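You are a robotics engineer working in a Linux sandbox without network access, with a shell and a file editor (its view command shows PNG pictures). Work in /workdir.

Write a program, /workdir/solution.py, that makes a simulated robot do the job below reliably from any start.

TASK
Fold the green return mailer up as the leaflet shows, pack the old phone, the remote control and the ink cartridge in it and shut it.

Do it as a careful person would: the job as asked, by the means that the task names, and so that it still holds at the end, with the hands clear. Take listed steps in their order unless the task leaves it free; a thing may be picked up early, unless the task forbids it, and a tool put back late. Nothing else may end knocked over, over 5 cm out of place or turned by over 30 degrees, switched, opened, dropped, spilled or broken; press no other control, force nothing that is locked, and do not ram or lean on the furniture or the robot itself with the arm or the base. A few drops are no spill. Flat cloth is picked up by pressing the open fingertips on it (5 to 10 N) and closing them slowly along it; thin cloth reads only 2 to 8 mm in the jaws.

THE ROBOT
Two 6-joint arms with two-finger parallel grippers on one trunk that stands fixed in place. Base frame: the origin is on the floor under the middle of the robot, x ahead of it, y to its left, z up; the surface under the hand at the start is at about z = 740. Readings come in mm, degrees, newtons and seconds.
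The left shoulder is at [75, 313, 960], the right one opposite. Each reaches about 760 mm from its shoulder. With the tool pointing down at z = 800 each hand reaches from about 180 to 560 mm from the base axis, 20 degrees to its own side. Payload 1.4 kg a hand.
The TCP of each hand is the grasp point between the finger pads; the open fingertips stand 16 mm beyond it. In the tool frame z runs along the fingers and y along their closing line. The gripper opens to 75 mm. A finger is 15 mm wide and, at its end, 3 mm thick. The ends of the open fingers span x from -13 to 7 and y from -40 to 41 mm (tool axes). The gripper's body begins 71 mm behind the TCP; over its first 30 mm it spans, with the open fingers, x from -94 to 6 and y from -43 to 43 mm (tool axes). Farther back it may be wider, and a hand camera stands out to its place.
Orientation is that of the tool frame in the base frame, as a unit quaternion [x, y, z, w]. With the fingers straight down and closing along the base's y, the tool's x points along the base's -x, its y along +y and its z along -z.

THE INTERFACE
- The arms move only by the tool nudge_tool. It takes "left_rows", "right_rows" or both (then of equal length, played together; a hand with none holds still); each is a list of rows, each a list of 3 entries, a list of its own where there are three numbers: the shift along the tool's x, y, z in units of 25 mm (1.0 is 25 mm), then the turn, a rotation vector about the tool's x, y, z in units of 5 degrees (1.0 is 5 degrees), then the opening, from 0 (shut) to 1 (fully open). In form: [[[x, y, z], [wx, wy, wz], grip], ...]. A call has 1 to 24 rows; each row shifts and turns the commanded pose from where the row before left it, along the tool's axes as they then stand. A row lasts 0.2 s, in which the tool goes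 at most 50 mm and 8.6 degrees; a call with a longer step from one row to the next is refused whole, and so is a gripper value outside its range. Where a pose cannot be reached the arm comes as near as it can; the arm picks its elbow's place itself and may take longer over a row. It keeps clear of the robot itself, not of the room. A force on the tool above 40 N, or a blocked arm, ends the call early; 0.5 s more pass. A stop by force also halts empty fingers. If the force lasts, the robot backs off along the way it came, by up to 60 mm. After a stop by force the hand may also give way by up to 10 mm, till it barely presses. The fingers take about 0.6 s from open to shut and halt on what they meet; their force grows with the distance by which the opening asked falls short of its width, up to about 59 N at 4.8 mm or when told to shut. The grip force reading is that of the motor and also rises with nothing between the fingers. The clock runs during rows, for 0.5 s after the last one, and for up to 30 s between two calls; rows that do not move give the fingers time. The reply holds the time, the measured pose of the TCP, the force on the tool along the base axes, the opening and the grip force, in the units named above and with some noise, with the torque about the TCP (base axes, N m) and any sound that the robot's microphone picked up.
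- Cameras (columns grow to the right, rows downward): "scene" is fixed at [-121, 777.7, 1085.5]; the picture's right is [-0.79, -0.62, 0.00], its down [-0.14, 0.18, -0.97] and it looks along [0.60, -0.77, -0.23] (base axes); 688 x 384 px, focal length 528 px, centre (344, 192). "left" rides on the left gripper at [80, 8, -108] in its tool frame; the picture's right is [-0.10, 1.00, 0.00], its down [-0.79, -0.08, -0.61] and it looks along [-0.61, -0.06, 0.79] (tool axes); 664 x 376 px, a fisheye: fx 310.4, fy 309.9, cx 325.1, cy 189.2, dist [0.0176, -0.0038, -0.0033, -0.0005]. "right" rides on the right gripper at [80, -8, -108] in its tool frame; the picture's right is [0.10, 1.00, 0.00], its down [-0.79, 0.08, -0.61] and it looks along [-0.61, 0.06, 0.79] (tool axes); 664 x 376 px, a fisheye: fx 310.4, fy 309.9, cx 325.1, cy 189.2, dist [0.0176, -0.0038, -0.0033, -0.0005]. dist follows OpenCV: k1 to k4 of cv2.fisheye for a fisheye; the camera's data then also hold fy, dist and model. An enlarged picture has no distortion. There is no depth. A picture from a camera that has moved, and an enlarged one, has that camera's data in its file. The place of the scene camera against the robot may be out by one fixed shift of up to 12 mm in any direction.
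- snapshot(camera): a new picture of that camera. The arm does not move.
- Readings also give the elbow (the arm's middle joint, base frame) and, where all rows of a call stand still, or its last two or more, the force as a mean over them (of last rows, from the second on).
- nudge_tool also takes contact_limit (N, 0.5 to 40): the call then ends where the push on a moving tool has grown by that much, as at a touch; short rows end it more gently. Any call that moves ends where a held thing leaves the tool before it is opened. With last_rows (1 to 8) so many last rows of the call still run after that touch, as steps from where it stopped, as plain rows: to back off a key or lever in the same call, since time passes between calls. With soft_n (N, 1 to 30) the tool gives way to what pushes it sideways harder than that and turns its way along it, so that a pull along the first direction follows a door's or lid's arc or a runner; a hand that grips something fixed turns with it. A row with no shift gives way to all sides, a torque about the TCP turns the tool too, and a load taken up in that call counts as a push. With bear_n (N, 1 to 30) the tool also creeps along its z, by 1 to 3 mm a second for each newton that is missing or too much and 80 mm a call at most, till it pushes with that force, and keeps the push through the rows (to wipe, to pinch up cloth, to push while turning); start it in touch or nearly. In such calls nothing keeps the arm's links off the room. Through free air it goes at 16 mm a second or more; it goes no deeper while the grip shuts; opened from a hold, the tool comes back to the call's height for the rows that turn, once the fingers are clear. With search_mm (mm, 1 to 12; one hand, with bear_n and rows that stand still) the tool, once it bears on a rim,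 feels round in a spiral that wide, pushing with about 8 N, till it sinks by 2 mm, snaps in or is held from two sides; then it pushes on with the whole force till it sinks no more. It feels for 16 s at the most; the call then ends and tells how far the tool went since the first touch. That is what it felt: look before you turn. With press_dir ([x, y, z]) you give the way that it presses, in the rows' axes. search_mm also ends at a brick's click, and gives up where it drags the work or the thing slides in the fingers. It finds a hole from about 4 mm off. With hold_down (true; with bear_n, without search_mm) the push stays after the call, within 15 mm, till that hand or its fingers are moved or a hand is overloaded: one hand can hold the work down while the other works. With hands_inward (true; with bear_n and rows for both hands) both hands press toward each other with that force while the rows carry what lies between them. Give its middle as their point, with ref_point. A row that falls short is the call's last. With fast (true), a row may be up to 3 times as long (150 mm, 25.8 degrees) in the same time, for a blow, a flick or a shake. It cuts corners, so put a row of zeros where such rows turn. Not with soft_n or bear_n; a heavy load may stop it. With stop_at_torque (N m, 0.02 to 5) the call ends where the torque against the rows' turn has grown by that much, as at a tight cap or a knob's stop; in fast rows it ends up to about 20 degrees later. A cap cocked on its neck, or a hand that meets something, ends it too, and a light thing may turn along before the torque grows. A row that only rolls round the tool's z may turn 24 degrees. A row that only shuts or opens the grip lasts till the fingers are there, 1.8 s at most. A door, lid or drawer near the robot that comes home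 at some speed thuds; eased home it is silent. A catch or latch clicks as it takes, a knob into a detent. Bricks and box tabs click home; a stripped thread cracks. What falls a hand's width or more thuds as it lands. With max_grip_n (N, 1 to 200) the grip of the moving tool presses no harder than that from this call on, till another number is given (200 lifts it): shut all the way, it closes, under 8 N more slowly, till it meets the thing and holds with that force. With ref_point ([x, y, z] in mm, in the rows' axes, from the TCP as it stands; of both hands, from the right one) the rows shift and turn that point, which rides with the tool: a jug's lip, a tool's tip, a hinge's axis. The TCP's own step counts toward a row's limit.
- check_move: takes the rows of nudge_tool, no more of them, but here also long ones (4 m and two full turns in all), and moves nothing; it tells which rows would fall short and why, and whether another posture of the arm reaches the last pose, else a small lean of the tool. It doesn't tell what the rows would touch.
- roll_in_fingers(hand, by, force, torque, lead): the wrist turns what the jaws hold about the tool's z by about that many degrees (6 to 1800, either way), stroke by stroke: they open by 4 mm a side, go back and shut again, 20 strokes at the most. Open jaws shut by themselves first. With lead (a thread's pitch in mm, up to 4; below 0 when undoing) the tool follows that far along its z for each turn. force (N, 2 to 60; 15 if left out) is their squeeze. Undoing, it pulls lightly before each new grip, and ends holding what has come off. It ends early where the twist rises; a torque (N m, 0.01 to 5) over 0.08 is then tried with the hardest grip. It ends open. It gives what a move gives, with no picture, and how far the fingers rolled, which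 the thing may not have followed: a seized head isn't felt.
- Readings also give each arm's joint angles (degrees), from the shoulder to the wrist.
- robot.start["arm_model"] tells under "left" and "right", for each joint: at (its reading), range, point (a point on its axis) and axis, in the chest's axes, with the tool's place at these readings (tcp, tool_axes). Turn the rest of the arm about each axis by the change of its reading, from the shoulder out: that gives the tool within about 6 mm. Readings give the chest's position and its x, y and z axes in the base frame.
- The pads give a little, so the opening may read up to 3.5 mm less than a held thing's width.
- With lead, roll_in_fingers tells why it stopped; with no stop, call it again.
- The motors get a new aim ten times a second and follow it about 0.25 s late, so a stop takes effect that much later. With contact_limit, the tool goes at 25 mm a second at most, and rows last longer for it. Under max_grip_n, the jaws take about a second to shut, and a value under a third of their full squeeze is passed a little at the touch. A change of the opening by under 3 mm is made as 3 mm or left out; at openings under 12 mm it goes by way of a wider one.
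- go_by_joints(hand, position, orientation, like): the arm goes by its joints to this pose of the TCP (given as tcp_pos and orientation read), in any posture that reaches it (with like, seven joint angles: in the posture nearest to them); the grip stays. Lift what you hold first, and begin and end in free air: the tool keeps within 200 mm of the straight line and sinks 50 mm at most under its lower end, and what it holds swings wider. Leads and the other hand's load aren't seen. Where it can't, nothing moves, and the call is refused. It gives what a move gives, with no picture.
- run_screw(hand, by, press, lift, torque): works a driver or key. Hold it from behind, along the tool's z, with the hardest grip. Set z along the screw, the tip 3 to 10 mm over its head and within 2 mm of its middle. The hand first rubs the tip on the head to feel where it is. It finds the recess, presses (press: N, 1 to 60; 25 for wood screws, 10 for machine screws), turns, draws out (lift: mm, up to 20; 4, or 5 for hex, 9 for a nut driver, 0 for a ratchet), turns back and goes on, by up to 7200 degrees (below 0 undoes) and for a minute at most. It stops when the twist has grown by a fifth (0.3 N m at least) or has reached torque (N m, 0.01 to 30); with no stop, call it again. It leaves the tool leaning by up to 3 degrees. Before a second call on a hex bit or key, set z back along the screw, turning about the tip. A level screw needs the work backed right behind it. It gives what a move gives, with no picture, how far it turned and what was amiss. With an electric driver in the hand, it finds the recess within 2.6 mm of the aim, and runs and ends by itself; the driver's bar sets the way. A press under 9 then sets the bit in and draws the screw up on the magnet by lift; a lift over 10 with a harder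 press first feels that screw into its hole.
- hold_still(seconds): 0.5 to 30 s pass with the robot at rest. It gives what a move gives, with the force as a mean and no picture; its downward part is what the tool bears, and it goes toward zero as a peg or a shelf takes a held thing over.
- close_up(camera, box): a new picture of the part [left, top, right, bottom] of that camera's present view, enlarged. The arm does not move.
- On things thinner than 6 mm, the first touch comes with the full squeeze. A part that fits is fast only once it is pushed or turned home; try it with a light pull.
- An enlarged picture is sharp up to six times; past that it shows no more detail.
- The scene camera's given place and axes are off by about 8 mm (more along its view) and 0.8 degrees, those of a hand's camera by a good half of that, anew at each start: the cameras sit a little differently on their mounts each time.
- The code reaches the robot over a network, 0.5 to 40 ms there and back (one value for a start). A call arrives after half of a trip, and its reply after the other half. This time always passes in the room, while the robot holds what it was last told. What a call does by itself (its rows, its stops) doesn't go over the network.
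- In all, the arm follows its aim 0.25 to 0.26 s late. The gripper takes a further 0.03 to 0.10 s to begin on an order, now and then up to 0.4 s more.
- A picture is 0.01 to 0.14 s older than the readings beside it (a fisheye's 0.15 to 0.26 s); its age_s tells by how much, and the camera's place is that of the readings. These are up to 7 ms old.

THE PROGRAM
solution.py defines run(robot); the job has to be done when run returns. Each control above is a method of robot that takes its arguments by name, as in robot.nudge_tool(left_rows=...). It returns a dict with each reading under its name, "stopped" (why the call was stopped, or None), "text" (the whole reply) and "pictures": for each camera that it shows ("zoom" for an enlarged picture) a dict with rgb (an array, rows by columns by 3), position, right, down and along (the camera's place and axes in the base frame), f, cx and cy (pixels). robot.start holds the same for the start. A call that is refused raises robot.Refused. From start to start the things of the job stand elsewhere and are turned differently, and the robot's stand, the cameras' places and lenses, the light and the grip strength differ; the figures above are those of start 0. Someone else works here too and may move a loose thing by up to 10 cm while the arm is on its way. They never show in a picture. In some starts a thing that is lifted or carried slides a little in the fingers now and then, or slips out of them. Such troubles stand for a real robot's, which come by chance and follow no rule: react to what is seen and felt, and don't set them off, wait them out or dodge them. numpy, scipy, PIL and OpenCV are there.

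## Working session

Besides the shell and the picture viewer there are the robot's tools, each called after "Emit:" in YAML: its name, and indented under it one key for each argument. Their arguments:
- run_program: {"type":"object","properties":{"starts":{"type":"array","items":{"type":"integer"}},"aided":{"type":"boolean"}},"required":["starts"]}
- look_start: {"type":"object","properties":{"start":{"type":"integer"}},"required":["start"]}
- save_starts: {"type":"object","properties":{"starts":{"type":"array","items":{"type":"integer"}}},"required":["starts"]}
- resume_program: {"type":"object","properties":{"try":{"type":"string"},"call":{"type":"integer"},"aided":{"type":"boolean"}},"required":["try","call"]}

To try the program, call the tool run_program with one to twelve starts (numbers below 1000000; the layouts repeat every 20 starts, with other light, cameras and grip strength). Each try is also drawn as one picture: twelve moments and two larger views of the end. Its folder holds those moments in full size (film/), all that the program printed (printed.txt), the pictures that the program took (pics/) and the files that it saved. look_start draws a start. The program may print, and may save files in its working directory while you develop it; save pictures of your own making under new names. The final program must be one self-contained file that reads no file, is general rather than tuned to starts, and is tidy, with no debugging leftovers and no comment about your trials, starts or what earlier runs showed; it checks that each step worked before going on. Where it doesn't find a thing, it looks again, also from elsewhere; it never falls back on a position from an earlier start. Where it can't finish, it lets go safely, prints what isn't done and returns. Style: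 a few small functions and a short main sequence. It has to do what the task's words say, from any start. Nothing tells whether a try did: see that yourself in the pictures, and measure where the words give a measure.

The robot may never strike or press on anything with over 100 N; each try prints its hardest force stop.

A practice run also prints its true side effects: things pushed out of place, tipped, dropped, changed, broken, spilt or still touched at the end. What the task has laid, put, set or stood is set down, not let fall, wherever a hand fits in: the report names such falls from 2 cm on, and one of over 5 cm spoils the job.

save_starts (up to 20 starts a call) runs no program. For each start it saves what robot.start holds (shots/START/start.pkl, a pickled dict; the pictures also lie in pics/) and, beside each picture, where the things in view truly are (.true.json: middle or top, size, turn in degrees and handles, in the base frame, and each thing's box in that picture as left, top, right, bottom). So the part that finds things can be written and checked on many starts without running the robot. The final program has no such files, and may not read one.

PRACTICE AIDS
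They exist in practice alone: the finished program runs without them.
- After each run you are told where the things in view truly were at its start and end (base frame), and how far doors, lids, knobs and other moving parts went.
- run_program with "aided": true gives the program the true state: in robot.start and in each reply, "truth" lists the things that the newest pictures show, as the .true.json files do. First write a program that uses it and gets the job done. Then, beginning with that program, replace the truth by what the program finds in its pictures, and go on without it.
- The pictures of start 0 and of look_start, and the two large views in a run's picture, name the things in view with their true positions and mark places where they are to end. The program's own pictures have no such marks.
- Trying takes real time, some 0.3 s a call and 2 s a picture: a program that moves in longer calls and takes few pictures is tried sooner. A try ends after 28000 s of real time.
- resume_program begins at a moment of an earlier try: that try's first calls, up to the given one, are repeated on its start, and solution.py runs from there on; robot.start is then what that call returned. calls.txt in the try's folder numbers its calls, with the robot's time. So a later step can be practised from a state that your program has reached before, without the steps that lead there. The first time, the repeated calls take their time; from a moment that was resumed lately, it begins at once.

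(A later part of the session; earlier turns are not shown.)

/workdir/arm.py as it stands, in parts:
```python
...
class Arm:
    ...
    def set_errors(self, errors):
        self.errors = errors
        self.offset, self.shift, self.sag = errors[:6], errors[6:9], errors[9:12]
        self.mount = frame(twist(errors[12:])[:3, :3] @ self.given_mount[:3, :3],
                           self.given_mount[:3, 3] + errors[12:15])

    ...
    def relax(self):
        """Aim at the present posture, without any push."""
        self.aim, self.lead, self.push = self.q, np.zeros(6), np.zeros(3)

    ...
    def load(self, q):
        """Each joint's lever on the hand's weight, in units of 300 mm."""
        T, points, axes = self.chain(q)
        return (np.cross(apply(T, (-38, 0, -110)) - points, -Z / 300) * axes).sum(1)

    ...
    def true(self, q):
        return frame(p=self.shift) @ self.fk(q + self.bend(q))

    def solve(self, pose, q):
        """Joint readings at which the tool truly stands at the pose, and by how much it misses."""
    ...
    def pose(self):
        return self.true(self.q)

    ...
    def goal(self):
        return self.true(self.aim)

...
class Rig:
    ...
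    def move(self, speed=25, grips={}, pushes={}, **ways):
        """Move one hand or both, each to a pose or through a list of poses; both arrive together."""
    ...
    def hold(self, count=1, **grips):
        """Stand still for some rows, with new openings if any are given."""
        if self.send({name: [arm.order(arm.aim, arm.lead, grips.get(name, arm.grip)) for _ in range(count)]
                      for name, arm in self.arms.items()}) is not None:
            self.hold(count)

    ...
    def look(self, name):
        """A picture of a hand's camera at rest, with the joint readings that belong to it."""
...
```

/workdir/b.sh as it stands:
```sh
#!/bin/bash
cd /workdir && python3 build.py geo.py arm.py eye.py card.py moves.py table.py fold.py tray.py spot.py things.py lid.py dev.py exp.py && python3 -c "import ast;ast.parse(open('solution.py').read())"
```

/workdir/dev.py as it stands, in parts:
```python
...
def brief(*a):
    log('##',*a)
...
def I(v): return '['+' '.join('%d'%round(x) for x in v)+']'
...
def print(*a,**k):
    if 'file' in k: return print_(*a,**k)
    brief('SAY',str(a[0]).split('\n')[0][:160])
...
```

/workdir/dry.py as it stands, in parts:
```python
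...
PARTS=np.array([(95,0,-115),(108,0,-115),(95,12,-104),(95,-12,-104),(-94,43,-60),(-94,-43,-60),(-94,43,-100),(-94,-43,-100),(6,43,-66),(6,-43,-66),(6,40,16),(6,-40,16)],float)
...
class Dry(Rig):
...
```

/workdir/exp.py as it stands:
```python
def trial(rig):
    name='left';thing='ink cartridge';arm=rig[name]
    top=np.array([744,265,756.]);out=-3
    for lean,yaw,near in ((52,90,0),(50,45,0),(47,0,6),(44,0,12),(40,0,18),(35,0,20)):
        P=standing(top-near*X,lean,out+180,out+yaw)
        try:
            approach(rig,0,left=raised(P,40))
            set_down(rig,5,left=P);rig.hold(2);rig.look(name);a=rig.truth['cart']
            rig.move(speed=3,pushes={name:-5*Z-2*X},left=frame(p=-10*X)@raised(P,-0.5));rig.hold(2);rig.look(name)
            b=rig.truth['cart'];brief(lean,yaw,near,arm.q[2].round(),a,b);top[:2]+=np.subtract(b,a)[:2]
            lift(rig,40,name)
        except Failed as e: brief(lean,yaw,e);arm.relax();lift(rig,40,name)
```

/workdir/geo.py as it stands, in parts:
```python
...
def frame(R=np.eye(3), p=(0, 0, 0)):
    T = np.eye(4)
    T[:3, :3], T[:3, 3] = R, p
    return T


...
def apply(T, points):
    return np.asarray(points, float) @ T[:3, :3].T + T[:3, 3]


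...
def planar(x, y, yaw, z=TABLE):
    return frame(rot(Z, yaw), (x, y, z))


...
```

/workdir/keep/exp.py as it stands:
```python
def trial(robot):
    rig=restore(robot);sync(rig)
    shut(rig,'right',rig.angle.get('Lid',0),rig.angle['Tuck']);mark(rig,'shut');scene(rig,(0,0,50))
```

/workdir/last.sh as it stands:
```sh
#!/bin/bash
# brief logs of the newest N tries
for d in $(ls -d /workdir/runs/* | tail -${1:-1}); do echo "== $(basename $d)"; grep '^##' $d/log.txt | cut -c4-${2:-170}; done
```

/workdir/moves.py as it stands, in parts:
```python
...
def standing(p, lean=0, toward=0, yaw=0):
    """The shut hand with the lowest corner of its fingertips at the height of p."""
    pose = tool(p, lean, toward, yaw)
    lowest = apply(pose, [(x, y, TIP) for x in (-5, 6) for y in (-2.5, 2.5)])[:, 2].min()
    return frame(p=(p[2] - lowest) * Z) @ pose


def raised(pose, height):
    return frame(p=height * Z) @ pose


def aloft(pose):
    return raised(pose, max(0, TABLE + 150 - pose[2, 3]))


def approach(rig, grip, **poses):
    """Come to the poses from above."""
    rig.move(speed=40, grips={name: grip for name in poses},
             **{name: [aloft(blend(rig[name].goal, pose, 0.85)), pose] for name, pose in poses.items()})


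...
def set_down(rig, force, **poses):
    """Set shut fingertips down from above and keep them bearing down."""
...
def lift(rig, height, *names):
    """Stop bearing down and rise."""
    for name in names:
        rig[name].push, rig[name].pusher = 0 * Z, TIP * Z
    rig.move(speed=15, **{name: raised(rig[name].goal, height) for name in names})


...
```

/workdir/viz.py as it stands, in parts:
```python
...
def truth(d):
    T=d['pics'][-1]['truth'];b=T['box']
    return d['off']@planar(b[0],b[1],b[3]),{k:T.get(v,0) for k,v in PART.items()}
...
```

```bash
cd /workdir && sed -i 's/((52,90,0),(50,45,0),(47,0,6)/((47,0,6)/' exp.py && ./b.sh
```

```text
(no output)
```

Emit:
resume_program:
  try: "087_start133"
  call: 1063
  aided: true

```text
start 133: the program ran to its end; ended at 1028 s after 29 calls; force stops 0; side effects: none; picture: runs/095_start133/film.png
truly, at the start (base frame, mm): green return mailer middle [357.0, -55.0, 741.0], turned -72.0 degrees; old phone middle [597.0, -285.0, 748.0], turned -162.0 degrees; green return mailer inside top [361.0, -54.0, 743.0], turned -72.0 degrees; remote control middle [613.0, 179.0, 748.0], turned 102.0 degrees; ink cartridge middle [744.0, 264.0, 748.0], turned 149.0 degrees; green return mailer left wall top middle [302.0, 111.0, 741.0], turned to 0.0 degrees (shut 90.0, open 0.0); green return mailer left inner wall middle [290.0, 148.0, 741.0], turned to 0.0 degrees (shut 90.0, open 0.0); green return mailer left outer wall middle [315.0, 73.0, 741.0], turned to -0.0 degrees (shut 90.0, open 0.0); green return mailer left back ear middle [406.0, 88.0, 741.0], turned to 0.0 degrees (shut 90.0, open 0.0); green return mailer front wall middle [269.0, -85.0, 741.0], turned to -0.0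 degrees (shut 90.0, open 0.0); green return mailer left front ear middle [232.0, 30.0, 741.0], turned to -0.0 degrees (shut 90.0, open 0.0); green return mailer right front ear middle [308.0, -198.0, 741.0], turned to -0.0 degrees (shut 90.0, open 0.0); green return mailer right outer wall middle [400.0, -183.0, 741.0], turned to -0.0 degrees (shut 90.0, open 0.0); green return mailer right wall top middle [412.0, -221.0, 741.0], turned to 0.0 degrees (shut 90.0, open 0.0); green return mailer back wall middle [446.0, -26.0, 741.0], turned to -0.0 degrees (shut 90.0, open 0.0); green return mailer left lid wing middle [496.0, 111.0, 741.0], turned to 0.0 degrees (shut 90.0, open 0.0)
truly, at the end (base frame, mm): green return mailer middle [367.0, -4.0, 741.0], turned -87.0 degrees; old phone middle [382.0, -12.0, 751.0], turned -176.0 degrees; green return mailer inside top [371.0, -4.0, 743.0], turned -87.0 degrees; remote control middle [384.0, -9.0, 767.0], turned 3.0 degrees; ink cartridge middle [745.0, 264.0, 748.0], turned 149.0 degrees; green return mailer right lid wing middle [431.0, -115.0, 869.0], turned to -1.2 degrees (shut 90.0, open 0.0); green return mailer right wall top middle [371.0, -99.0, 815.0], turned to 89.6 degrees (shut 90.0, open 0.0); green return mailer right outer wall middle [371.0, -102.0, 778.0], turned to 89.6 degrees (shut 90.0, open 0.0); green return mailer right inner wall middle [371.0, -95.0, 779.0], turned to 89.8 degrees (shut 90.0, open 0.0); green return mailer tuck flap middle [426.0, -1.0, 957.0], turned to 0.0 degrees (shut 90.0, open 0.0); green return mailer lid middle [425.0, -1.0, 869.0], turned to -0.0 degrees (shut 90.0, open 0.0); bottle cap middle [628.0, 472.0, 734.0], turned -94.0 degrees; bottle cap middle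 [748.0, 486.0, 723.0], turned 109.0 degrees; bottle cap middle [868.0, 482.0, 753.0], turned 147.0 degrees; microfibre cloth middle [754.0, 589.0, 951.0], its own corners [[588.0, 759.0, 951.0], [586.0, 435.0, 952.0], [909.0, 427.0, 951.0], [911.0, 750.0, 953.0]], 100% lying open; green return mailer front wall middle [310.0, -7.0, 778.0], turned to 89.1 degrees (shut 90.0, open 0.0)
truly, parts that move: green return mailer left wall top turns from 90 (shut) to 0 (open) degrees: 0 at the start, 0 to 88.7 on the way, 88.7 at the end; green return mailer left inner wall turns from 90 (shut) to 0 (open) degrees: 0 at the start, 0 to 90.7 on the way, 90.7 at the end; green return mailer left outer wall turns from 90 (shut) to 0 (open) degrees: -0 at the start, -0 to 89.6 on the way, 89.6 at the end; green return mailer left back ear turns from 90 (shut) to 0 (open) degrees: 0 at the start, 0 to 0 on the way, 0 at the end; green return mailer front wall turns from 90 (shut) to 0 (open) degrees: -0 at the start, -0 to 89.1 on the way, 89.1 at the end; green return mailer left front ear turns from 90 (shut) to 0 (open) degrees: -0 at the start, -0 to -0 on the way, -0 at the end; green return mailer right front ear turns from 90 (shut) to 0 (open) degrees: -0 at the start, -0 to 89.5 on the way, 89.5 at the end; green return mailer right outer wall turns from 90 (shut) to 0 (open) degrees: -0 at the start, -0 to 89.6 on the way, 89.6 at the end
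```

```bash
cd /workdir && ./last.sh 1 130; grep -a "^## plan" runs/087*/log.txt | cut -c10-80
```

```text
== 095_start133
47 0 6 51.0 (744.0, 264.0, 748.0, 239.0, 0) (745.0, 264.0, 748.0, 239.0, 0)
44 0 the left hand cannot reach [722. 266. 812.]
40 0 the left hand cannot reach [717. 266. 890.]
35 0 the left hand cannot reach [719. 267. 893.]
END {'lt': 89, 'li': 91, 'lo': 90, 'lbe': 90, 'F': 89, 'lfe': 90, 'rfe': 90, 'ro': 90, 'rt': 90, 'B': 89, 'lw': 0, 'ri': 90, 'r
start122/log.txt:## plan [344. -32.] [336. -16.] -24 edge 332
start124/log.txt:## plan [348. -40.] [336. -24.] -24 edge 288
start125/log.txt:## plan [348.   0.] [336. -16.] 24 edge 380
start127/log.txt:## plan [344.  -8.] [336. -16.] 24 edge 336
start131/log.txt:## plan [348.   0.] [336. -16.] 24 edge 340
start132/log.txt:## plan [332. -64.] [336. -16.] -24 edge 336
start133/log.txt:## plan [344.  -8.] [336. -16.] -24 edge 336
start134/log.txt:## plan [340. -88.] [336. -16.] -24 edge 288
start136/log.txt:## plan [340. -64.] [336. -24.] -24 edge 248
start139/log.txt:## plan [348.   0.] [336. -16.] -24 edge 392
```

```bash
cd /workdir && for d in runs/*start53 runs/*start33 runs/*start13 runs/*start93 runs/*start73 runs/*start59 runs/*start99; do [ -f $d/log.txt ] && grep -aq "tow" $d/log.txt && { echo $d; grep -a "tow<.*cart=" $d/log.txt | head -2 | cut -c1-120; }; done 2>/dev/null; grep -a -h "^## things 1 cart" runs/0[78]*/log.txt | grep -ao "\[[67][0-9]* [-0-9]*\]" | sort | uniq -c | sort -k2 | tail -12 | tr '\n' ' '; python3 - <<'E'
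import json,glob
for s in range(20):
    f=glob.glob('shots/%d/pics/*.true.json'%s)+glob.glob('shots/%d/*.true.json'%s)
    P={}
    for g in f:
        d=json.load(open(g));d=d if isinstance(d,list) else d.get('things',d)
        for x in d:
            if x['name'] in('old phone','remote control','ink cartridge'): P[x['name'][:3]]=x['centre'][:2]
    print(s,{k:round(((v[0]-60)**2+(abs(v[1])-300)**2)**.5) for k,v in P.items()},end='; ')
E
```

```text
runs/075_start53
1009 tow<fetch L[-34 251 17] o[-6 2 1] w0.0 cart=[322 238 748 242 0]
runs/076_start59
1200 tow<fetch L[-59 244 18] o[-7 0 2] w0.0 cart=[319 244 748 257 0]
runs/079_start99
1127 tow<fetch L[-53 247 17] o[-4 0 2] w0.0 cart=[321 234 748 257 0]
      1 [602 296]       1 [608 207]       1 [623 255]       1 [641 284]       1 [716 303]       1 [717 301]       1 [744 264]       6 [744 265]       2 [745 264]       1 [745 265] 0 {'old': 568, 'rem': 394, 'ink': 538}; 1 {'old': 545, 'rem': 611, 'ink': 513}; 2 {'old': 545, 'rem': 530, 'ink': 276}; 3 {'old': 596, 'rem': 610, 'ink': 460}; 4 {'old': 513, 'rem': 629, 'ink': 471}; 5 {'old': 471, 'rem': 457, 'ink': 546}; 6 {'old': 572, 'rem': 592, 'ink': 466}; 7 {'old': 477, 'rem': 418, 'ink': 533}; 8 {'old': 387, 'rem': 522, 'ink': 400}; 9 {'old': 455, 'rem': 471, 'ink': 596}; 10 {'old': 441, 'rem': 543, 'ink': 540}; 11 {'old': 591, 'rem': 431, 'ink': 559}; 12 {'old': 431, 'rem': 524, 'ink': 436}; 13 {'old': 537, 'rem': 566, 'ink': 685}; 14 {'old': 599, 'rem': 635, 'ink': 492}; 15 {'old': 568, 'rem': 589, 'ink': 568}; 16 {'old': 464, 'rem': 568, 'ink': 463}; 17 {'old': 469, 'rem': 430, 'ink': 525}; 18 {'old': 516, 'rem': 430, 'ink': 558}; 19 {'old': 556, 'rem': 499, 'ink': 660}; 
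```

```bash
cd /workdir && awk '$1+0>=985 && $1+0<=1010' runs/075_start53/log.txt | grep -av "hold<" | cut -c1-120; ls runs/075_start53 | head -20 | tr '\n' ' '; grep -n "def tow" -A24 runs/075_start53/solution.py 2>/dev/null
```

```text
986 approach<hover L[410 235 71] o[-2 0 -9] w75.0 
987 hover<tow L[414 235 80] o[2 0 -1] w75.0 R[-80 -243 218] o[-1 0 -2] w74.5 
992 tow<fetch L[408 236 69] o[-5 0 -11] w0.0 R[-80 -243 219] o[-1 0 -1] w74.5 
994 set_down<tow L[391 235 22] o[-1 2 -4] w0.0 
994 settle<set_down L[389 235 18] o[-3 2 -8] w0.0 R[-79 -243 219] o[-1 0 -1] w74.5 
995 settle<set_down L[397 233 36] o[5 0 9] w0.0 
996 settle<set_down L[394 233 30] o[1 0 3] w0.0 
997 set_down<tow L[390 234 18] o[-2 1 -2] w0.0 
998 set_down<tow L[392 233 17] o[0 0 -3] w0.0 
1000 set_down<tow L[392 233 16] o[0 0 -4] w0.0 
1009 tow<fetch L[-34 251 17] o[-6 2 1] w0.0 cart=[322 238 748 242 0]
1010 tow<fetch L[-35 251 17] o[-6 2 1] w0.0 R[-79 -243 219] o[0 0 -1] w74.5 
calls.txt ck_s1_34.2.pkl ck_s3_119.0.pkl ck_t10_566.9.pkl ck_t12_680.4.pkl ck_t14_762.0.pkl ck_t18_812.6.pkl ck_t22_892.1.pkl ck_t26_969.2.pkl ck_t2_59.6.pkl ck_t30_1047.1.pkl ck_t32_1081.6.pkl ck_t33_1082.7.pkl ck_t35_1118.8.pkl ck_t36_1177.2.pkl ck_t37_1237.3.pkl ck_t38_1297.6.pkl ck_t39_1317.3.pkl ck_t40_1366.8.pkl ck_t4_206.3.pkl 1309:def tow(rig, name, spot, goal):
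1310-    """Draw a thing over the table by a fingertip on its top."""
1311-    arm = rig[name]
1312-
1313-    def on_top(spot):
1314-        poses = [standing(spot[:3, 3] + THICK * Z, lean, outward(arm, spot) + 180, outward(arm, spot))
1315-                 for lean in range(10, 56, 5)]
1316-        return next((p for p in poses if all(arm.solve(raised(p, z), arm.aim)[1] < 0.5 for z in (-10, 70))), poses[-1])
1317-
1318-    spot = hover(rig, name, spot, on_top)
1319-    rig.hold(4, **{name: 0})
1320-    set_down(rig, 4, **{name: on_top(spot)})
1321-    rig.move(speed=10, pushes={name: -4 * Z + 2 * unit(goal - spot[:3, 3])}, **{name: standing(goal + (THICK - 0.5) * Z)})
1322-    rig.hold(1)
1323-    lift(rig, 60, name)
1324-    return planar(*goal[:2], 0)
1325-
1326-
1327-def pick(rig, name, spot):
1328-    """Take a thing by its long sides and lift it a little."""
1329-    arm = rig[name]
1330-
1331-    def grasp(spot):
1332-        yaw = SIDE[name] * ((SIDE[name] * heading(spot) + 125) % 180 - 125)
1333-        return tool(spot[:3, 3] + 3 * Z, yaw=yaw)
```

```bash
cd /workdir && cat > exp.py <<'E'
def trial(rig):
    name='left';thing='ink cartridge';arm=rig[name]
    top=np.array([744,265,756.]);out=-3
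    for lean,yaw,near,F,w in ((48,0,3,12,0),(50,-30,0,5,0),(48,0,3,5,0.3),(52,0,-33,4,0),(52,0,-33,4,0)):
        P=standing(top-near*X-5*Z*(near<0),lean,out+180,out+yaw)
        try:
            approach(rig,w,left=raised(P,40));rig.hold(2)
            set_down(rig,F,left=P);rig.hold(2);rig.look(name);a=rig.truth['cart'];q=arm.q[2].round();f=arm.force
            rig.move(speed=3,pushes={name:-F*Z-2*X},left=frame(p=-10*X)@raised(P,-0.5));rig.hold(2);rig.look(name)
            b=rig.truth['cart'];brief(lean,yaw,near,F,q,I(f),I(arm.force),I(a),I(b));top[:2]+=np.subtract(b,a)[:2]
            lift(rig,40,name)
        except Failed as e: brief(lean,yaw,e);arm.relax();lift(rig,40,name)
E
./b.sh
```

```text
(no output)
```

Emit:
resume_program:
  try: "087_start133"
  call: 1063
  aided: true

```text
start 133: the program ran to its end; ended at 1056 s after 71 calls; force stops 0; side effects: none; picture: runs/096_start133/film.png
truly, at the start (base frame, mm): green return mailer middle [357.0, -55.0, 741.0], turned -72.0 degrees; old phone middle [597.0, -285.0, 748.0], turned -162.0 degrees; green return mailer inside top [361.0, -54.0, 743.0], turned -72.0 degrees; remote control middle [613.0, 179.0, 748.0], turned 102.0 degrees; ink cartridge middle [744.0, 264.0, 748.0], turned 149.0 degrees; green return mailer left wall top middle [302.0, 111.0, 741.0], turned to 0.0 degrees (shut 90.0, open 0.0); green return mailer left inner wall middle [290.0, 148.0, 741.0], turned to 0.0 degrees (shut 90.0, open 0.0); green return mailer left outer wall middle [315.0, 73.0, 741.0], turned to -0.0 degrees (shut 90.0, open 0.0); green return mailer left back ear middle [406.0, 88.0, 741.0], turned to 0.0 degrees (shut 90.0, open 0.0); green return mailer front wall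 middle [269.0, -85.0, 741.0], turned to -0.0 degrees (shut 90.0, open 0.0); green return mailer left front ear middle [232.0, 30.0, 741.0], turned to -0.0 degrees (shut 90.0, open 0.0); green return mailer right front ear middle [308.0, -198.0, 741.0], turned to -0.0 degrees (shut 90.0, open 0.0); green return mailer right outer wall middle [400.0, -183.0, 741.0], turned to -0.0 degrees (shut 90.0, open 0.0); green return mailer right wall top middle [412.0, -221.0, 741.0], turned to 0.0 degrees (shut 90.0, open 0.0); green return mailer back wall middle [446.0, -26.0, 741.0], turned to -0.0 degrees (shut 90.0, open 0.0); green return mailer left lid wing middle [496.0, 111.0, 741.0], turned to 0.0 degrees (shut 90.0, open 0.0)
truly, at the end (base frame, mm): green return mailer middle [367.0, -4.0, 741.0], turned -87.0 degrees; old phone middle [382.0, -12.0, 751.0], turned -176.0 degrees; green return mailer inside top [371.0, -4.0, 743.0], turned -87.0 degrees; remote control middle [384.0, -9.0, 767.0], turned 3.0 degrees; ink cartridge middle [745.0, 264.0, 748.0], turned 149.0 degrees; green return mailer right lid wing middle [431.0, -115.0, 869.0], turned to -1.2 degrees (shut 90.0, open 0.0); green return mailer right wall top middle [371.0, -99.0, 815.0], turned to 89.6 degrees (shut 90.0, open 0.0); green return mailer right outer wall middle [371.0, -102.0, 778.0], turned to 89.6 degrees (shut 90.0, open 0.0); green return mailer right inner wall middle [371.0, -95.0, 779.0], turned to 89.8 degrees (shut 90.0, open 0.0); bottle cap middle [628.0, 472.0, 734.0], turned -94.0 degrees; bottle cap middle [748.0, 486.0, 723.0], turned 109.0 degrees; green return mailer tuck flap middle [426.0, -1.0, 957.0], turned to 0.0 degrees (shut 90.0, open 0.0); bottle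 cap middle [868.0, 482.0, 753.0], turned 147.0 degrees; green return mailer lid middle [425.0, -1.0, 869.0], turned to -0.0 degrees (shut 90.0, open 0.0); green return mailer front wall middle [310.0, -7.0, 778.0], turned to 89.1 degrees (shut 90.0, open 0.0); green return mailer left lid wing middle [419.0, 113.0, 869.0], turned to -0.1 degrees (shut 90.0, open 0.0)
truly, parts that move: green return mailer left wall top turns from 90 (shut) to 0 (open) degrees: 0 at the start, 0 to 88.7 on the way, 88.7 at the end; green return mailer left inner wall turns from 90 (shut) to 0 (open) degrees: 0 at the start, 0 to 90.7 on the way, 90.7 at the end; green return mailer left outer wall turns from 90 (shut) to 0 (open) degrees: -0 at the start, -0 to 89.6 on the way, 89.6 at the end; green return mailer left back ear turns from 90 (shut) to 0 (open) degrees: 0 at the start, 0 to 0 on the way, 0 at the end; green return mailer front wall turns from 90 (shut) to 0 (open) degrees: -0 at the start, -0 to 89.1 on the way, 89.1 at the end; green return mailer left front ear turns from 90 (shut) to 0 (open) degrees: -0 at the start, -0 to -0 on the way, -0 at the end; green return mailer right front ear turns from 90 (shut) to 0 (open) degrees: -0 at the start, -0 to 89.5 on the way, 89.5 at the end; green return mailer right outer wall turns from 90 (shut) to 0 (open) degrees: -0 at the start, -0 to 89.6 on the way, 89.6 at the end
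```

```bash
cd /workdir && ./last.sh 1 130
```

```text
== 096_start133
! set_down ['stopped in row 3 (left hand): the arm was blocked (hand on something outside); the command']
48 0 a move was cut short: stopped in row 3 (left hand): the arm was blocked (hand on something outside); the commanded pose is
50 -30 0 5 48.0 [2 0 6] [7 0 4] [744 264 748 239 0] [744 264 748 239 0]
48 0 3 5 42.0 [-4 0 7] [10 0 4] [745 264 748 239 0] [744 264 748 239 0]
52 0 the left hand cannot reach [757. 266. 890.]
52 0 the left hand cannot reach [756. 265. 890.]
END {'lt': 89, 'li': 91, 'lo': 90, 'lbe': 90, 'F': 89, 'lfe': 90, 'rfe': 90, 'ro': 90, 'rt': 90, 'B': 89, 'lw': 0, 'ri': 90, 'r
```

```bash
cd /workdir && cat > t16.py <<'E'
from dry import *
r=Dry(planar(360,0,0));arm=r['left']
d,arms=pickle.load(open('runs/087_start133/ck_t22_1009.3.pkl','rb'));arm.set_errors(arms['left']['errors'])
for x in (744,765,779):
    top=np.array([x,264,750.]);out=-3;print(x,end=' ')
    for lean in (46,48,50,52,54,56):
        T=standing(top,lean,out+180,out);q,m=arm.solve(T,arm.aim);q2,m2=arm.solve(raised(T,18),arm.aim)
        print(lean,'(%.0f %.0f m%.0f low%.0f)'%(q[2],q2[2],m,apply(T,PARTS)[:4,2].min()-740),end=' ')
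    print()
print(arm.range.T)
E
python3 t16.py
```

```text
744 46 (30 30 m0 low28) 48 (39 39 m0 low22) 50 (45 45 m0 low16) 52 (50 50 m0 low10) 54 (55 55 m0 low4) 56 (58 59 m0 low-1) 
765 46 (27 24 m13 low28) 48 (23 24 m8 low22) 50 (13 13 m1 low16) 52 (30 31 m0 low10) 54 (38 39 m0 low4) 56 (44 44 m0 low-1) 
779 46 (24 21 m26 low28) 48 (27 24 m19 low22) 50 (30 27 m13 low16) 52 (7 25 m9 low10) 54 (13 13 m1 low4) 56 (28 29 m0 low-1) 
[[-148.  -88.    2.  -88.    2. -118.]
 [ 173.  118.  175.   88.  178.  118.]]
```

```bash
cd /workdir && cat > t16.py <<'E'
from dry import *
r=Dry(planar(360,0,0));arm=r['left']
d,arms=pickle.load(open('runs/087_start133/ck_t22_1009.3.pkl','rb'));arm.set_errors(arms['left']['errors'])
for yaw in (-60,-90,-105):
  for x in (744,779):
    top=np.array([x,264,750.]);out=-3;print(yaw,x,end=' ')
    for lean in (35,40,45,50,55):
        T=standing(top,lean,out+180,out+yaw);q,m=arm.solve(T,arm.aim);q2,m2=arm.solve(raised(T,70),arm.aim)
        print(lean,'(%.0f %.0f m%.0f j6 %.0f low%.0f)'%(q[2],q2[2],m,q[5],apply(T,PARTS)[:10,2].min()-740),end=' ')
    print()
E
python3 t16.py
```

```text
-60 744 35 (18 7 m19 j6 -62 low57) 40 (13 20 m1 j6 -61 low50) 45 (42 39 m0 j6 -62 low43) 50 (54 53 m0 j6 -62 low36) 55 (62 63 m0 j6 -62 low28) 
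-60 779 35 (4 4 m71 j6 -62 low57) 40 (18 7 m32 j6 -62 low50) 45 (25 11 m17 j6 -62 low43) 50 (13 16 m2 j6 -62 low36) 55 (37 38 m0 j6 -62 low28) 
-90 744 35 (13 6 m2 j6 -91 low49) 40 (41 38 m0 j6 -91 low42) 45 (53 52 m0 j6 -91 low35) 50 (61 62 m0 j6 -91 low28) 55 (67 69 m0 j6 -92 low20) 
-90 779 35 (26 4 m32 j6 -92 low49) 40 (19 7 m20 j6 -91 low42) 45 (9 19 m4 j6 -92 low35) 50 (36 37 m0 j6 -92 low28) 55 (46 49 m0 j6 -92 low20) 
-105 744 35 (31 24 m0 j6 -106 low37) 40 (48 46 m0 j6 -106 low28) 45 (58 58 m0 j6 -106 low20) 50 (65 66 m0 j6 -106 low11) 55 (70 72 m0 j6 -107 low3) 
-105 779 35 (26 4 m25 j6 -107 low37) 40 (20 7 m13 j6 -106 low28) 45 (27 27 m0 j6 -106 low20) 50 (42 44 m0 j6 -107 low11) 55 (50 54 m0 j6 -107 low3) 
```

```bash
cd /workdir && cat > exp.py <<'E'
def trial(rig):
    name='left';thing='ink cartridge';arm=rig[name]
    top=np.array([744,265,756.]);out=-3
    for lean,yaw,near,F,w in ((40,-90,0,4,0),(51,-90,-35,2,0),(45,-90,-35,2,0),(30,0,0,4,0),(40,0,0,4,0),(50,0,0,4,0)):
        P=standing(top-near*X-7*Z*(near<0),lean,out+180,out+yaw)
        try:
            if yaw: rig.move(speed=30,grips={name:0},left=[aloft(arm.goal)]*(arm.goal[0,3]<500)+[raised(P,50)])
            else: approach(rig,0,left=raised(P,40))
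            rig.hold(2)
            set_down(rig,F,left=P);rig.hold(2);rig.look(name);a=rig.truth['cart'];q=arm.q[2].round();f=arm.force
            rig.move(speed=5,pushes={name:-F*Z-2*X},left=frame(p=-(55 if near else 12)*X)@raised(P,-0.5));rig.hold(2);rig.look(name)
            b=rig.truth['cart'];brief(lean,yaw,near,F,q,I(f),I(arm.force),I(a),I(b));top[:2]+=np.subtract(b,a)[:2]
            lift(rig,40,name)
        except Failed as e: brief(lean,yaw,e);arm.relax();lift(rig,40,name)
E
./b.sh
```

```text
(no output)
```

Emit:
resume_program:
  try: "087_start133"
  call: 1063
  aided: true

```text
start 133: the program ran to its end; ended at 1009 s after 0 calls; force stops 0; side effects: none; picture: runs/097_start133/film.png
truly, at the start (base frame, mm): green return mailer middle [357.0, -55.0, 741.0], turned -72.0 degrees; old phone middle [597.0, -285.0, 748.0], turned -162.0 degrees; green return mailer inside top [361.0, -54.0, 743.0], turned -72.0 degrees; remote control middle [613.0, 179.0, 748.0], turned 102.0 degrees; ink cartridge middle [744.0, 264.0, 748.0], turned 149.0 degrees; green return mailer left wall top middle [302.0, 111.0, 741.0], turned to 0.0 degrees (shut 90.0, open 0.0); green return mailer left inner wall middle [290.0, 148.0, 741.0], turned to 0.0 degrees (shut 90.0, open 0.0); green return mailer left outer wall middle [315.0, 73.0, 741.0], turned to -0.0 degrees (shut 90.0, open 0.0); green return mailer left back ear middle [406.0, 88.0, 741.0], turned to 0.0 degrees (shut 90.0, open 0.0); green return mailer front wall middle [269.0, -85.0, 741.0], turned to -0.0 degrees (shut 90.0, open 0.0); green return mailer left front ear middle [232.0, 30.0, 741.0], turned to -0.0 degrees (shut 90.0, open 0.0); green return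 mailer right front ear middle [308.0, -198.0, 741.0], turned to -0.0 degrees (shut 90.0, open 0.0); green return mailer right outer wall middle [400.0, -183.0, 741.0], turned to -0.0 degrees (shut 90.0, open 0.0); green return mailer right wall top middle [412.0, -221.0, 741.0], turned to 0.0 degrees (shut 90.0, open 0.0); green return mailer back wall middle [446.0, -26.0, 741.0], turned to -0.0 degrees (shut 90.0, open 0.0); green return mailer left lid wing middle [496.0, 111.0, 741.0], turned to 0.0 degrees (shut 90.0, open 0.0)
truly, at the end (base frame, mm): green return mailer middle [367.0, -4.0, 741.0], turned -87.0 degrees; old phone middle [382.0, -12.0, 751.0], turned -176.0 degrees; green return mailer inside top [371.0, -4.0, 743.0], turned -87.0 degrees; remote control middle [384.0, -9.0, 767.0], turned 3.0 degrees; ink cartridge middle [744.0, 264.0, 748.0], turned 149.0 degrees; green return mailer left lid wing middle [419.0, 113.0, 869.0], turned to -0.1 degrees (shut 90.0, open 0.0); green return mailer right lid wing middle [431.0, -115.0, 869.0], turned to -1.2 degrees (shut 90.0, open 0.0); green return mailer left wall top middle [362.0, 91.0, 815.0], turned to 88.7 degrees (shut 90.0, open 0.0); green return mailer right wall top middle [371.0, -99.0, 815.0], turned to 89.6 degrees (shut 90.0, open 0.0); green return mailer left outer wall middle [362.0, 95.0, 778.0], turned to 89.6 degrees (shut 90.0, open 0.0); green return mailer right front ear middle [339.0, -100.0, 777.0], turned to 89.5 degrees (shut 90.0, open 0.0); green return mailer right outer wall middle [371.0, -102.0, 778.0], turned to 89.6 degrees (shut 90.0, open 0.0); green return mailer left inner wall middle [362.0, 87.0, 779.0], turned to 90.7 degrees (shut 90.0, open 0.0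); green return mailer right inner wall middle [371.0, -95.0, 779.0], turned to 89.8 degrees (shut 90.0, open 0.0); green return mailer tuck flap middle [426.0, -1.0, 957.0], turned to 0.0 degrees (shut 90.0, open 0.0); green return mailer lid middle [425.0, -1.0, 869.0], turned to -0.0 degrees (shut 90.0, open 0.0)
truly, parts that move: green return mailer left wall top turns from 90 (shut) to 0 (open) degrees: 0 at the start, 0 to 88.7 on the way, 88.7 at the end; green return mailer left inner wall turns from 90 (shut) to 0 (open) degrees: 0 at the start, 0 to 90.7 on the way, 90.7 at the end; green return mailer left outer wall turns from 90 (shut) to 0 (open) degrees: -0 at the start, -0 to 89.6 on the way, 89.6 at the end; green return mailer left back ear turns from 90 (shut) to 0 (open) degrees: 0 at the start, 0 to 0 on the way, 0 at the end; green return mailer front wall turns from 90 (shut) to 0 (open) degrees: -0 at the start, -0 to -0 on the way, -0 at the end; green return mailer left front ear turns from 90 (shut) to 0 (open) degrees: -0 at the start, -0 to -0 on the way, -0 at the end; green return mailer right front ear turns from 90 (shut) to 0 (open) degrees: -0 at the start, -0 to 89.5 on the way, 89.5 at the end; green return mailer right outer wall turns from 90 (shut) to 0 (open) degrees: -0 at the start, -0 to 89.6 on the way, 89.6 at the end
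```

```bash
cd /workdir && ./last.sh 1 130
```

```text
== 097_start133
Traceback (most recent call last):
```

```bash
cd /workdir && sed -i 's/\*(arm.goal\[0,3\]<500)/*int(arm.goal[0,3]<500)/' exp.py && ./b.sh
```

```text
(no output)
```

Emit:
resume_program:
  try: "087_start133"
  call: 1063
  aided: true

```text
start 133: the program ran to its end; ended at 1024 s after 14 calls; force stops 3, the hardest at 52 N; side effects: none; picture: runs/098_start133/film.png
truly, at the start (base frame, mm): green return mailer middle [357.0, -55.0, 741.0], turned -72.0 degrees; old phone middle [597.0, -285.0, 748.0], turned -162.0 degrees; green return mailer inside top [361.0, -54.0, 743.0], turned -72.0 degrees; remote control middle [613.0, 179.0, 748.0], turned 102.0 degrees; ink cartridge middle [744.0, 264.0, 748.0], turned 149.0 degrees; green return mailer left wall top middle [302.0, 111.0, 741.0], turned to 0.0 degrees (shut 90.0, open 0.0); green return mailer left inner wall middle [290.0, 148.0, 741.0], turned to 0.0 degrees (shut 90.0, open 0.0); green return mailer left outer wall middle [315.0, 73.0, 741.0], turned to -0.0 degrees (shut 90.0, open 0.0); green return mailer left back ear middle [406.0, 88.0, 741.0], turned to 0.0 degrees (shut 90.0, open 0.0); green return mailer front wall middle [269.0, -85.0, 741.0], turned to -0.0 degrees (shut 90.0, open 0.0); green return mailer left front ear middle [232.0, 30.0, 741.0], turned to -0.0 degrees (shut 90.0, open 0.0); green return mailer right front ear middle [308.0, -198.0, 741.0], turned to -0.0 degrees (shut 90.0, open 0.0); green return mailer right outer wall middle [400.0, -183.0, 741.0], turned to -0.0 degrees (shut 90.0, open 0.0); green return mailer right wall top middle [412.0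, -221.0, 741.0], turned to 0.0 degrees (shut 90.0, open 0.0); green return mailer back wall middle [446.0, -26.0, 741.0], turned to -0.0 degrees (shut 90.0, open 0.0); green return mailer left lid wing middle [496.0, 111.0, 741.0], turned to 0.0 degrees (shut 90.0, open 0.0)
truly, at the end (base frame, mm): green return mailer middle [367.0, -4.0, 741.0], turned -87.0 degrees; old phone middle [382.0, -12.0, 751.0], turned -176.0 degrees; green return mailer inside top [371.0, -4.0, 743.0], turned -87.0 degrees; remote control middle [384.0, -9.0, 767.0], turned 3.0 degrees; ink cartridge middle [744.0, 264.0, 748.0], turned 149.0 degrees; green return mailer right lid wing middle [431.0, -115.0, 869.0], turned to -1.2 degrees (shut 90.0, open 0.0); green return mailer right wall top middle [371.0, -99.0, 815.0], turned to 89.6 degrees (shut 90.0, open 0.0); green return mailer right front ear middle [339.0, -100.0, 777.0], turned to 89.5 degrees (shut 90.0, open 0.0); green return mailer right outer wall middle [371.0, -102.0, 778.0], turned to 89.6 degrees (shut 90.0, open 0.0); green return mailer right inner wall middle [371.0, -95.0, 779.0], turned to 89.8 degrees (shut 90.0, open 0.0); bottle cap middle [628.0, 472.0, 734.0], turned -94.0 degrees; green return mailer tuck flap middle [426.0, -1.0, 957.0], turned to 0.0 degrees (shut 90.0, open 0.0); green return mailer left lid wing middle [419.0, 113.0, 869.0], turned to -0.1 degrees (shut 90.0, open 0.0); green return mailer lid middle [425.0, -1.0, 869.0], turned to -0.0 degrees (shut 90.0, open 0.0); microfibre cloth middle [754.0, 589.0, 951.0], its own corners [[588.0, 759.0, 951.0], [586.0, 435.0, 952.0], [909.0, 427.0, 951.0], [911.0, 750.0, 953.0]], 100% lying open; green return mailer front wall middle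 [310.0, -7.0, 778.0], turned to 89.1 degrees (shut 90.0, open 0.0)
truly, parts that move: green return mailer left wall top turns from 90 (shut) to 0 (open) degrees: 0 at the start, 0 to 88.7 on the way, 88.7 at the end; green return mailer left inner wall turns from 90 (shut) to 0 (open) degrees: 0 at the start, 0 to 90.7 on the way, 90.7 at the end; green return mailer left outer wall turns from 90 (shut) to 0 (open) degrees: -0 at the start, -0 to 89.6 on the way, 89.6 at the end; green return mailer left back ear turns from 90 (shut) to 0 (open) degrees: 0 at the start, 0 to 0 on the way, 0 at the end; green return mailer front wall turns from 90 (shut) to 0 (open) degrees: -0 at the start, -0 to 89.1 on the way, 89.1 at the end; green return mailer left front ear turns from 90 (shut) to 0 (open) degrees: -0 at the start, -0 to -0 on the way, -0 at the end; green return mailer right front ear turns from 90 (shut) to 0 (open) degrees: -0 at the start, -0 to 89.5 on the way, 89.5 at the end; green return mailer right outer wall turns from 90 (shut) to 0 (open) degrees: -0 at the start, -0 to 89.6 on the way, 89.6 at the end
```

```bash
cd /workdir && ./last.sh 1 130
```

```text
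== 098_start133
!  ['stopped in row 16 (left hand): the force on the tool passed its limit at 43 N (the reading']
40 -90 a move was cut short: stopped in row 16 (left hand): the force on the tool passed its limit at 43 N (the readings are fr
!  ['stopped in row 7 (left hand): the force on the tool passed its limit at 44 N (the readings']
51 -90 a move was cut short: stopped in row 7 (left hand): the force on the tool passed its limit at 44 N (the readings are fro
!  ['stopped in row 6 (left hand): the force on the tool passed its limit at 52 N (the readings']
45 -90 a move was cut short: stopped in row 6 (left hand): the force on the tool passed its limit at 52 N (the readings are fro
30 0 the left hand cannot reach [635. 318. 931.]
40 0 the left hand cannot reach [632. 314. 951.]
FAILED the left hand cannot reach [ 607.  321. 1002.] [('lift', 720), ('move', 328), ('play', 301)]
```

```bash
cd /workdir && cat > exp.py <<'E'
def trial(rig):
    name='left';arm=rig[name]
    top=np.array([617,179,756.]);out=-12
    for lean,F in ((52,4),(47,4),(42,4),(36,4),(30,4),(52,4),(47,2.5),(42,2.5)):
        P=standing(top,lean,out+180,out)
        try:
            approach(rig,0,left=raised(P,40));rig.hold(2)
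            set_down(rig,F,left=P);rig.hold(2);rig.look(name);a=rig.truth['cont'];q=arm.q[2].round();p0=arm.pose[0,3]
            rig.move(speed=5,pushes={name:-F*Z-2*X},left=frame(p=-8*X)@raised(P,-0.5));rig.hold(2);rig.look(name)
            b=rig.truth['cont'];brief(lean,F,q,'%.0f'%(arm.pose[0,3]-p0),I(a),I(b));top[:2]+=np.subtract(b,a)[:2]
            lift(rig,40,name)
        except Failed as e: brief(lean,e);arm.relax();lift(rig,40,name)
E
./b.sh
```

```text
(no output)
```

Emit:
resume_program:
  try: "087_start133"
  call: 977
  aided: true

```text
start 133: the program ran to its end; ended at 1046 s after 190 calls; force stops 1, the hardest at 40 N; side effects: none; picture: runs/099_start133/film.png
truly, at the start (base frame, mm): green return mailer middle [357.0, -55.0, 741.0], turned -72.0 degrees; old phone middle [597.0, -285.0, 748.0], turned -162.0 degrees; green return mailer inside top [361.0, -54.0, 743.0], turned -72.0 degrees; remote control middle [613.0, 179.0, 748.0], turned 102.0 degrees; ink cartridge middle [744.0, 264.0, 748.0], turned 149.0 degrees; green return mailer left wall top middle [302.0, 111.0, 741.0], turned to 0.0 degrees (shut 90.0, open 0.0); green return mailer left inner wall middle [290.0, 148.0, 741.0], turned to 0.0 degrees (shut 90.0, open 0.0); green return mailer left outer wall middle [315.0, 73.0, 741.0], turned to -0.0 degrees (shut 90.0, open 0.0); green return mailer left back ear middle [406.0, 88.0, 741.0], turned to 0.0 degrees (shut 90.0, open 0.0); green return mailer front wall middle [269.0, -85.0, 741.0], turned to -0.0 degrees (shut 90.0, open 0.0); green return mailer left front ear middle [232.0, 30.0, 741.0], turned to -0.0 degrees (shut 90.0, open 0.0); green return mailer right front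 ear middle [308.0, -198.0, 741.0], turned to -0.0 degrees (shut 90.0, open 0.0); green return mailer right outer wall middle [400.0, -183.0, 741.0], turned to -0.0 degrees (shut 90.0, open 0.0); green return mailer right wall top middle [412.0, -221.0, 741.0], turned to 0.0 degrees (shut 90.0, open 0.0); green return mailer back wall middle [446.0, -26.0, 741.0], turned to -0.0 degrees (shut 90.0, open 0.0); green return mailer left lid wing middle [496.0, 111.0, 741.0], turned to 0.0 degrees (shut 90.0, open 0.0)
truly, at the end (base frame, mm): green return mailer middle [367.0, -4.0, 741.0], turned -87.0 degrees; old phone middle [382.0, -12.0, 751.0], turned -176.0 degrees; green return mailer inside top [371.0, -4.0, 743.0], turned -87.0 degrees; remote control middle [576.0, 186.0, 748.0], turned 103.0 degrees; ink cartridge middle [744.0, 264.0, 748.0], turned 149.0 degrees; green return mailer left lid wing middle [419.0, 113.0, 869.0], turned to -0.1 degrees (shut 90.0, open 0.0); green return mailer right lid wing middle [431.0, -115.0, 869.0], turned to -1.2 degrees (shut 90.0, open 0.0); green return mailer left wall top middle [362.0, 91.0, 815.0], turned to 88.7 degrees (shut 90.0, open 0.0); green return mailer right wall top middle [371.0, -99.0, 815.0], turned to 89.6 degrees (shut 90.0, open 0.0); green return mailer left outer wall middle [362.0, 95.0, 778.0], turned to 89.6 degrees (shut 90.0, open 0.0); green return mailer left inner wall middle [362.0, 87.0, 779.0], turned to 90.7 degrees (shut 90.0, open 0.0); green return mailer back wall middle [424.0, -1.0, 778.0], turned to 89.3 degrees (shut 90.0, open 0.0); green return mailer lid middle [425.0, -1.0, 869.0], turned to -0.0 degrees (shut 90.0, open 0.0); green return mailer right outer wall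 middle [371.0, -102.0, 778.0], turned to 89.6 degrees (shut 90.0, open 0.0); green return mailer right inner wall middle [371.0, -95.0, 779.0], turned to 89.8 degrees (shut 90.0, open 0.0); green return mailer tuck flap middle [426.0, -1.0, 957.0], turned to 0.0 degrees (shut 90.0, open 0.0)
truly, parts that move: green return mailer left wall top turns from 90 (shut) to 0 (open) degrees: 0 at the start, -0.6 to 89.8 on the way, 88.7 at the end; green return mailer left inner wall turns from 90 (shut) to 0 (open) degrees: 0 at the start, -0.1 to 138.6 on the way, 90.7 at the end; green return mailer left outer wall turns from 90 (shut) to 0 (open) degrees: -0 at the start, -0.1 to 90.4 on the way, 89.6 at the end; green return mailer left back ear turns from 90 (shut) to 0 (open) degrees: 0 at the start, 0 to 152.1 on the way, 89.5 at the end; green return mailer front wall turns from 90 (shut) to 0 (open) degrees: -0 at the start, -0 to 137.5 on the way, 89 at the end; green return mailer left front ear turns from 90 (shut) to 0 (open) degrees: -0 at the start, -5.1 to 150.4 on the way, 89.5 at the end; green return mailer right front ear turns from 90 (shut) to 0 (open) degrees: -0 at the start, -5.1 to 150.3 on the way, 89.5 at the end; green return mailer right outer wall turns from 90 (shut) to 0 (open) degrees: -0 at the start, -0.2 to 90.4 on the way, 89.6 at the end
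```

```bash
cd /workdir && ./last.sh 1 130
```

```text
== 099_start133
52 4 100.0 -11 [613 179 748 192 0] [613 179 748 192 0]
47 4 95.0 -12 [613 179 748 192 0] [613 179 748 192 0]
42 4 88.0 -9 [614 179 748 192 0] [605 181 748 192 0]
36 4 82.0 -10 [605 181 748 192 0] [596 183 748 192 0]
30 4 76.0 -8 [593 183 748 192 0] [586 185 748 192 0]
52 4 108.0 -13 [584 185 748 192 0] [584 185 748 192 0]
47 2.5 103.0 -12 [584 185 748 192 0] [584 185 748 192 0]
42 2.5 97.0 -8 [585 185 748 192 0] [578 186 748 193 0]
END {'lt': 89, 'li': 91, 'lo': 90, 'lbe': 90, 'F': 89, 'lfe': 90, 'rfe': 90, 'ro': 90, 'rt': 90, 'B': 89, 'lw': 0, 'ri': 90, 'r
```

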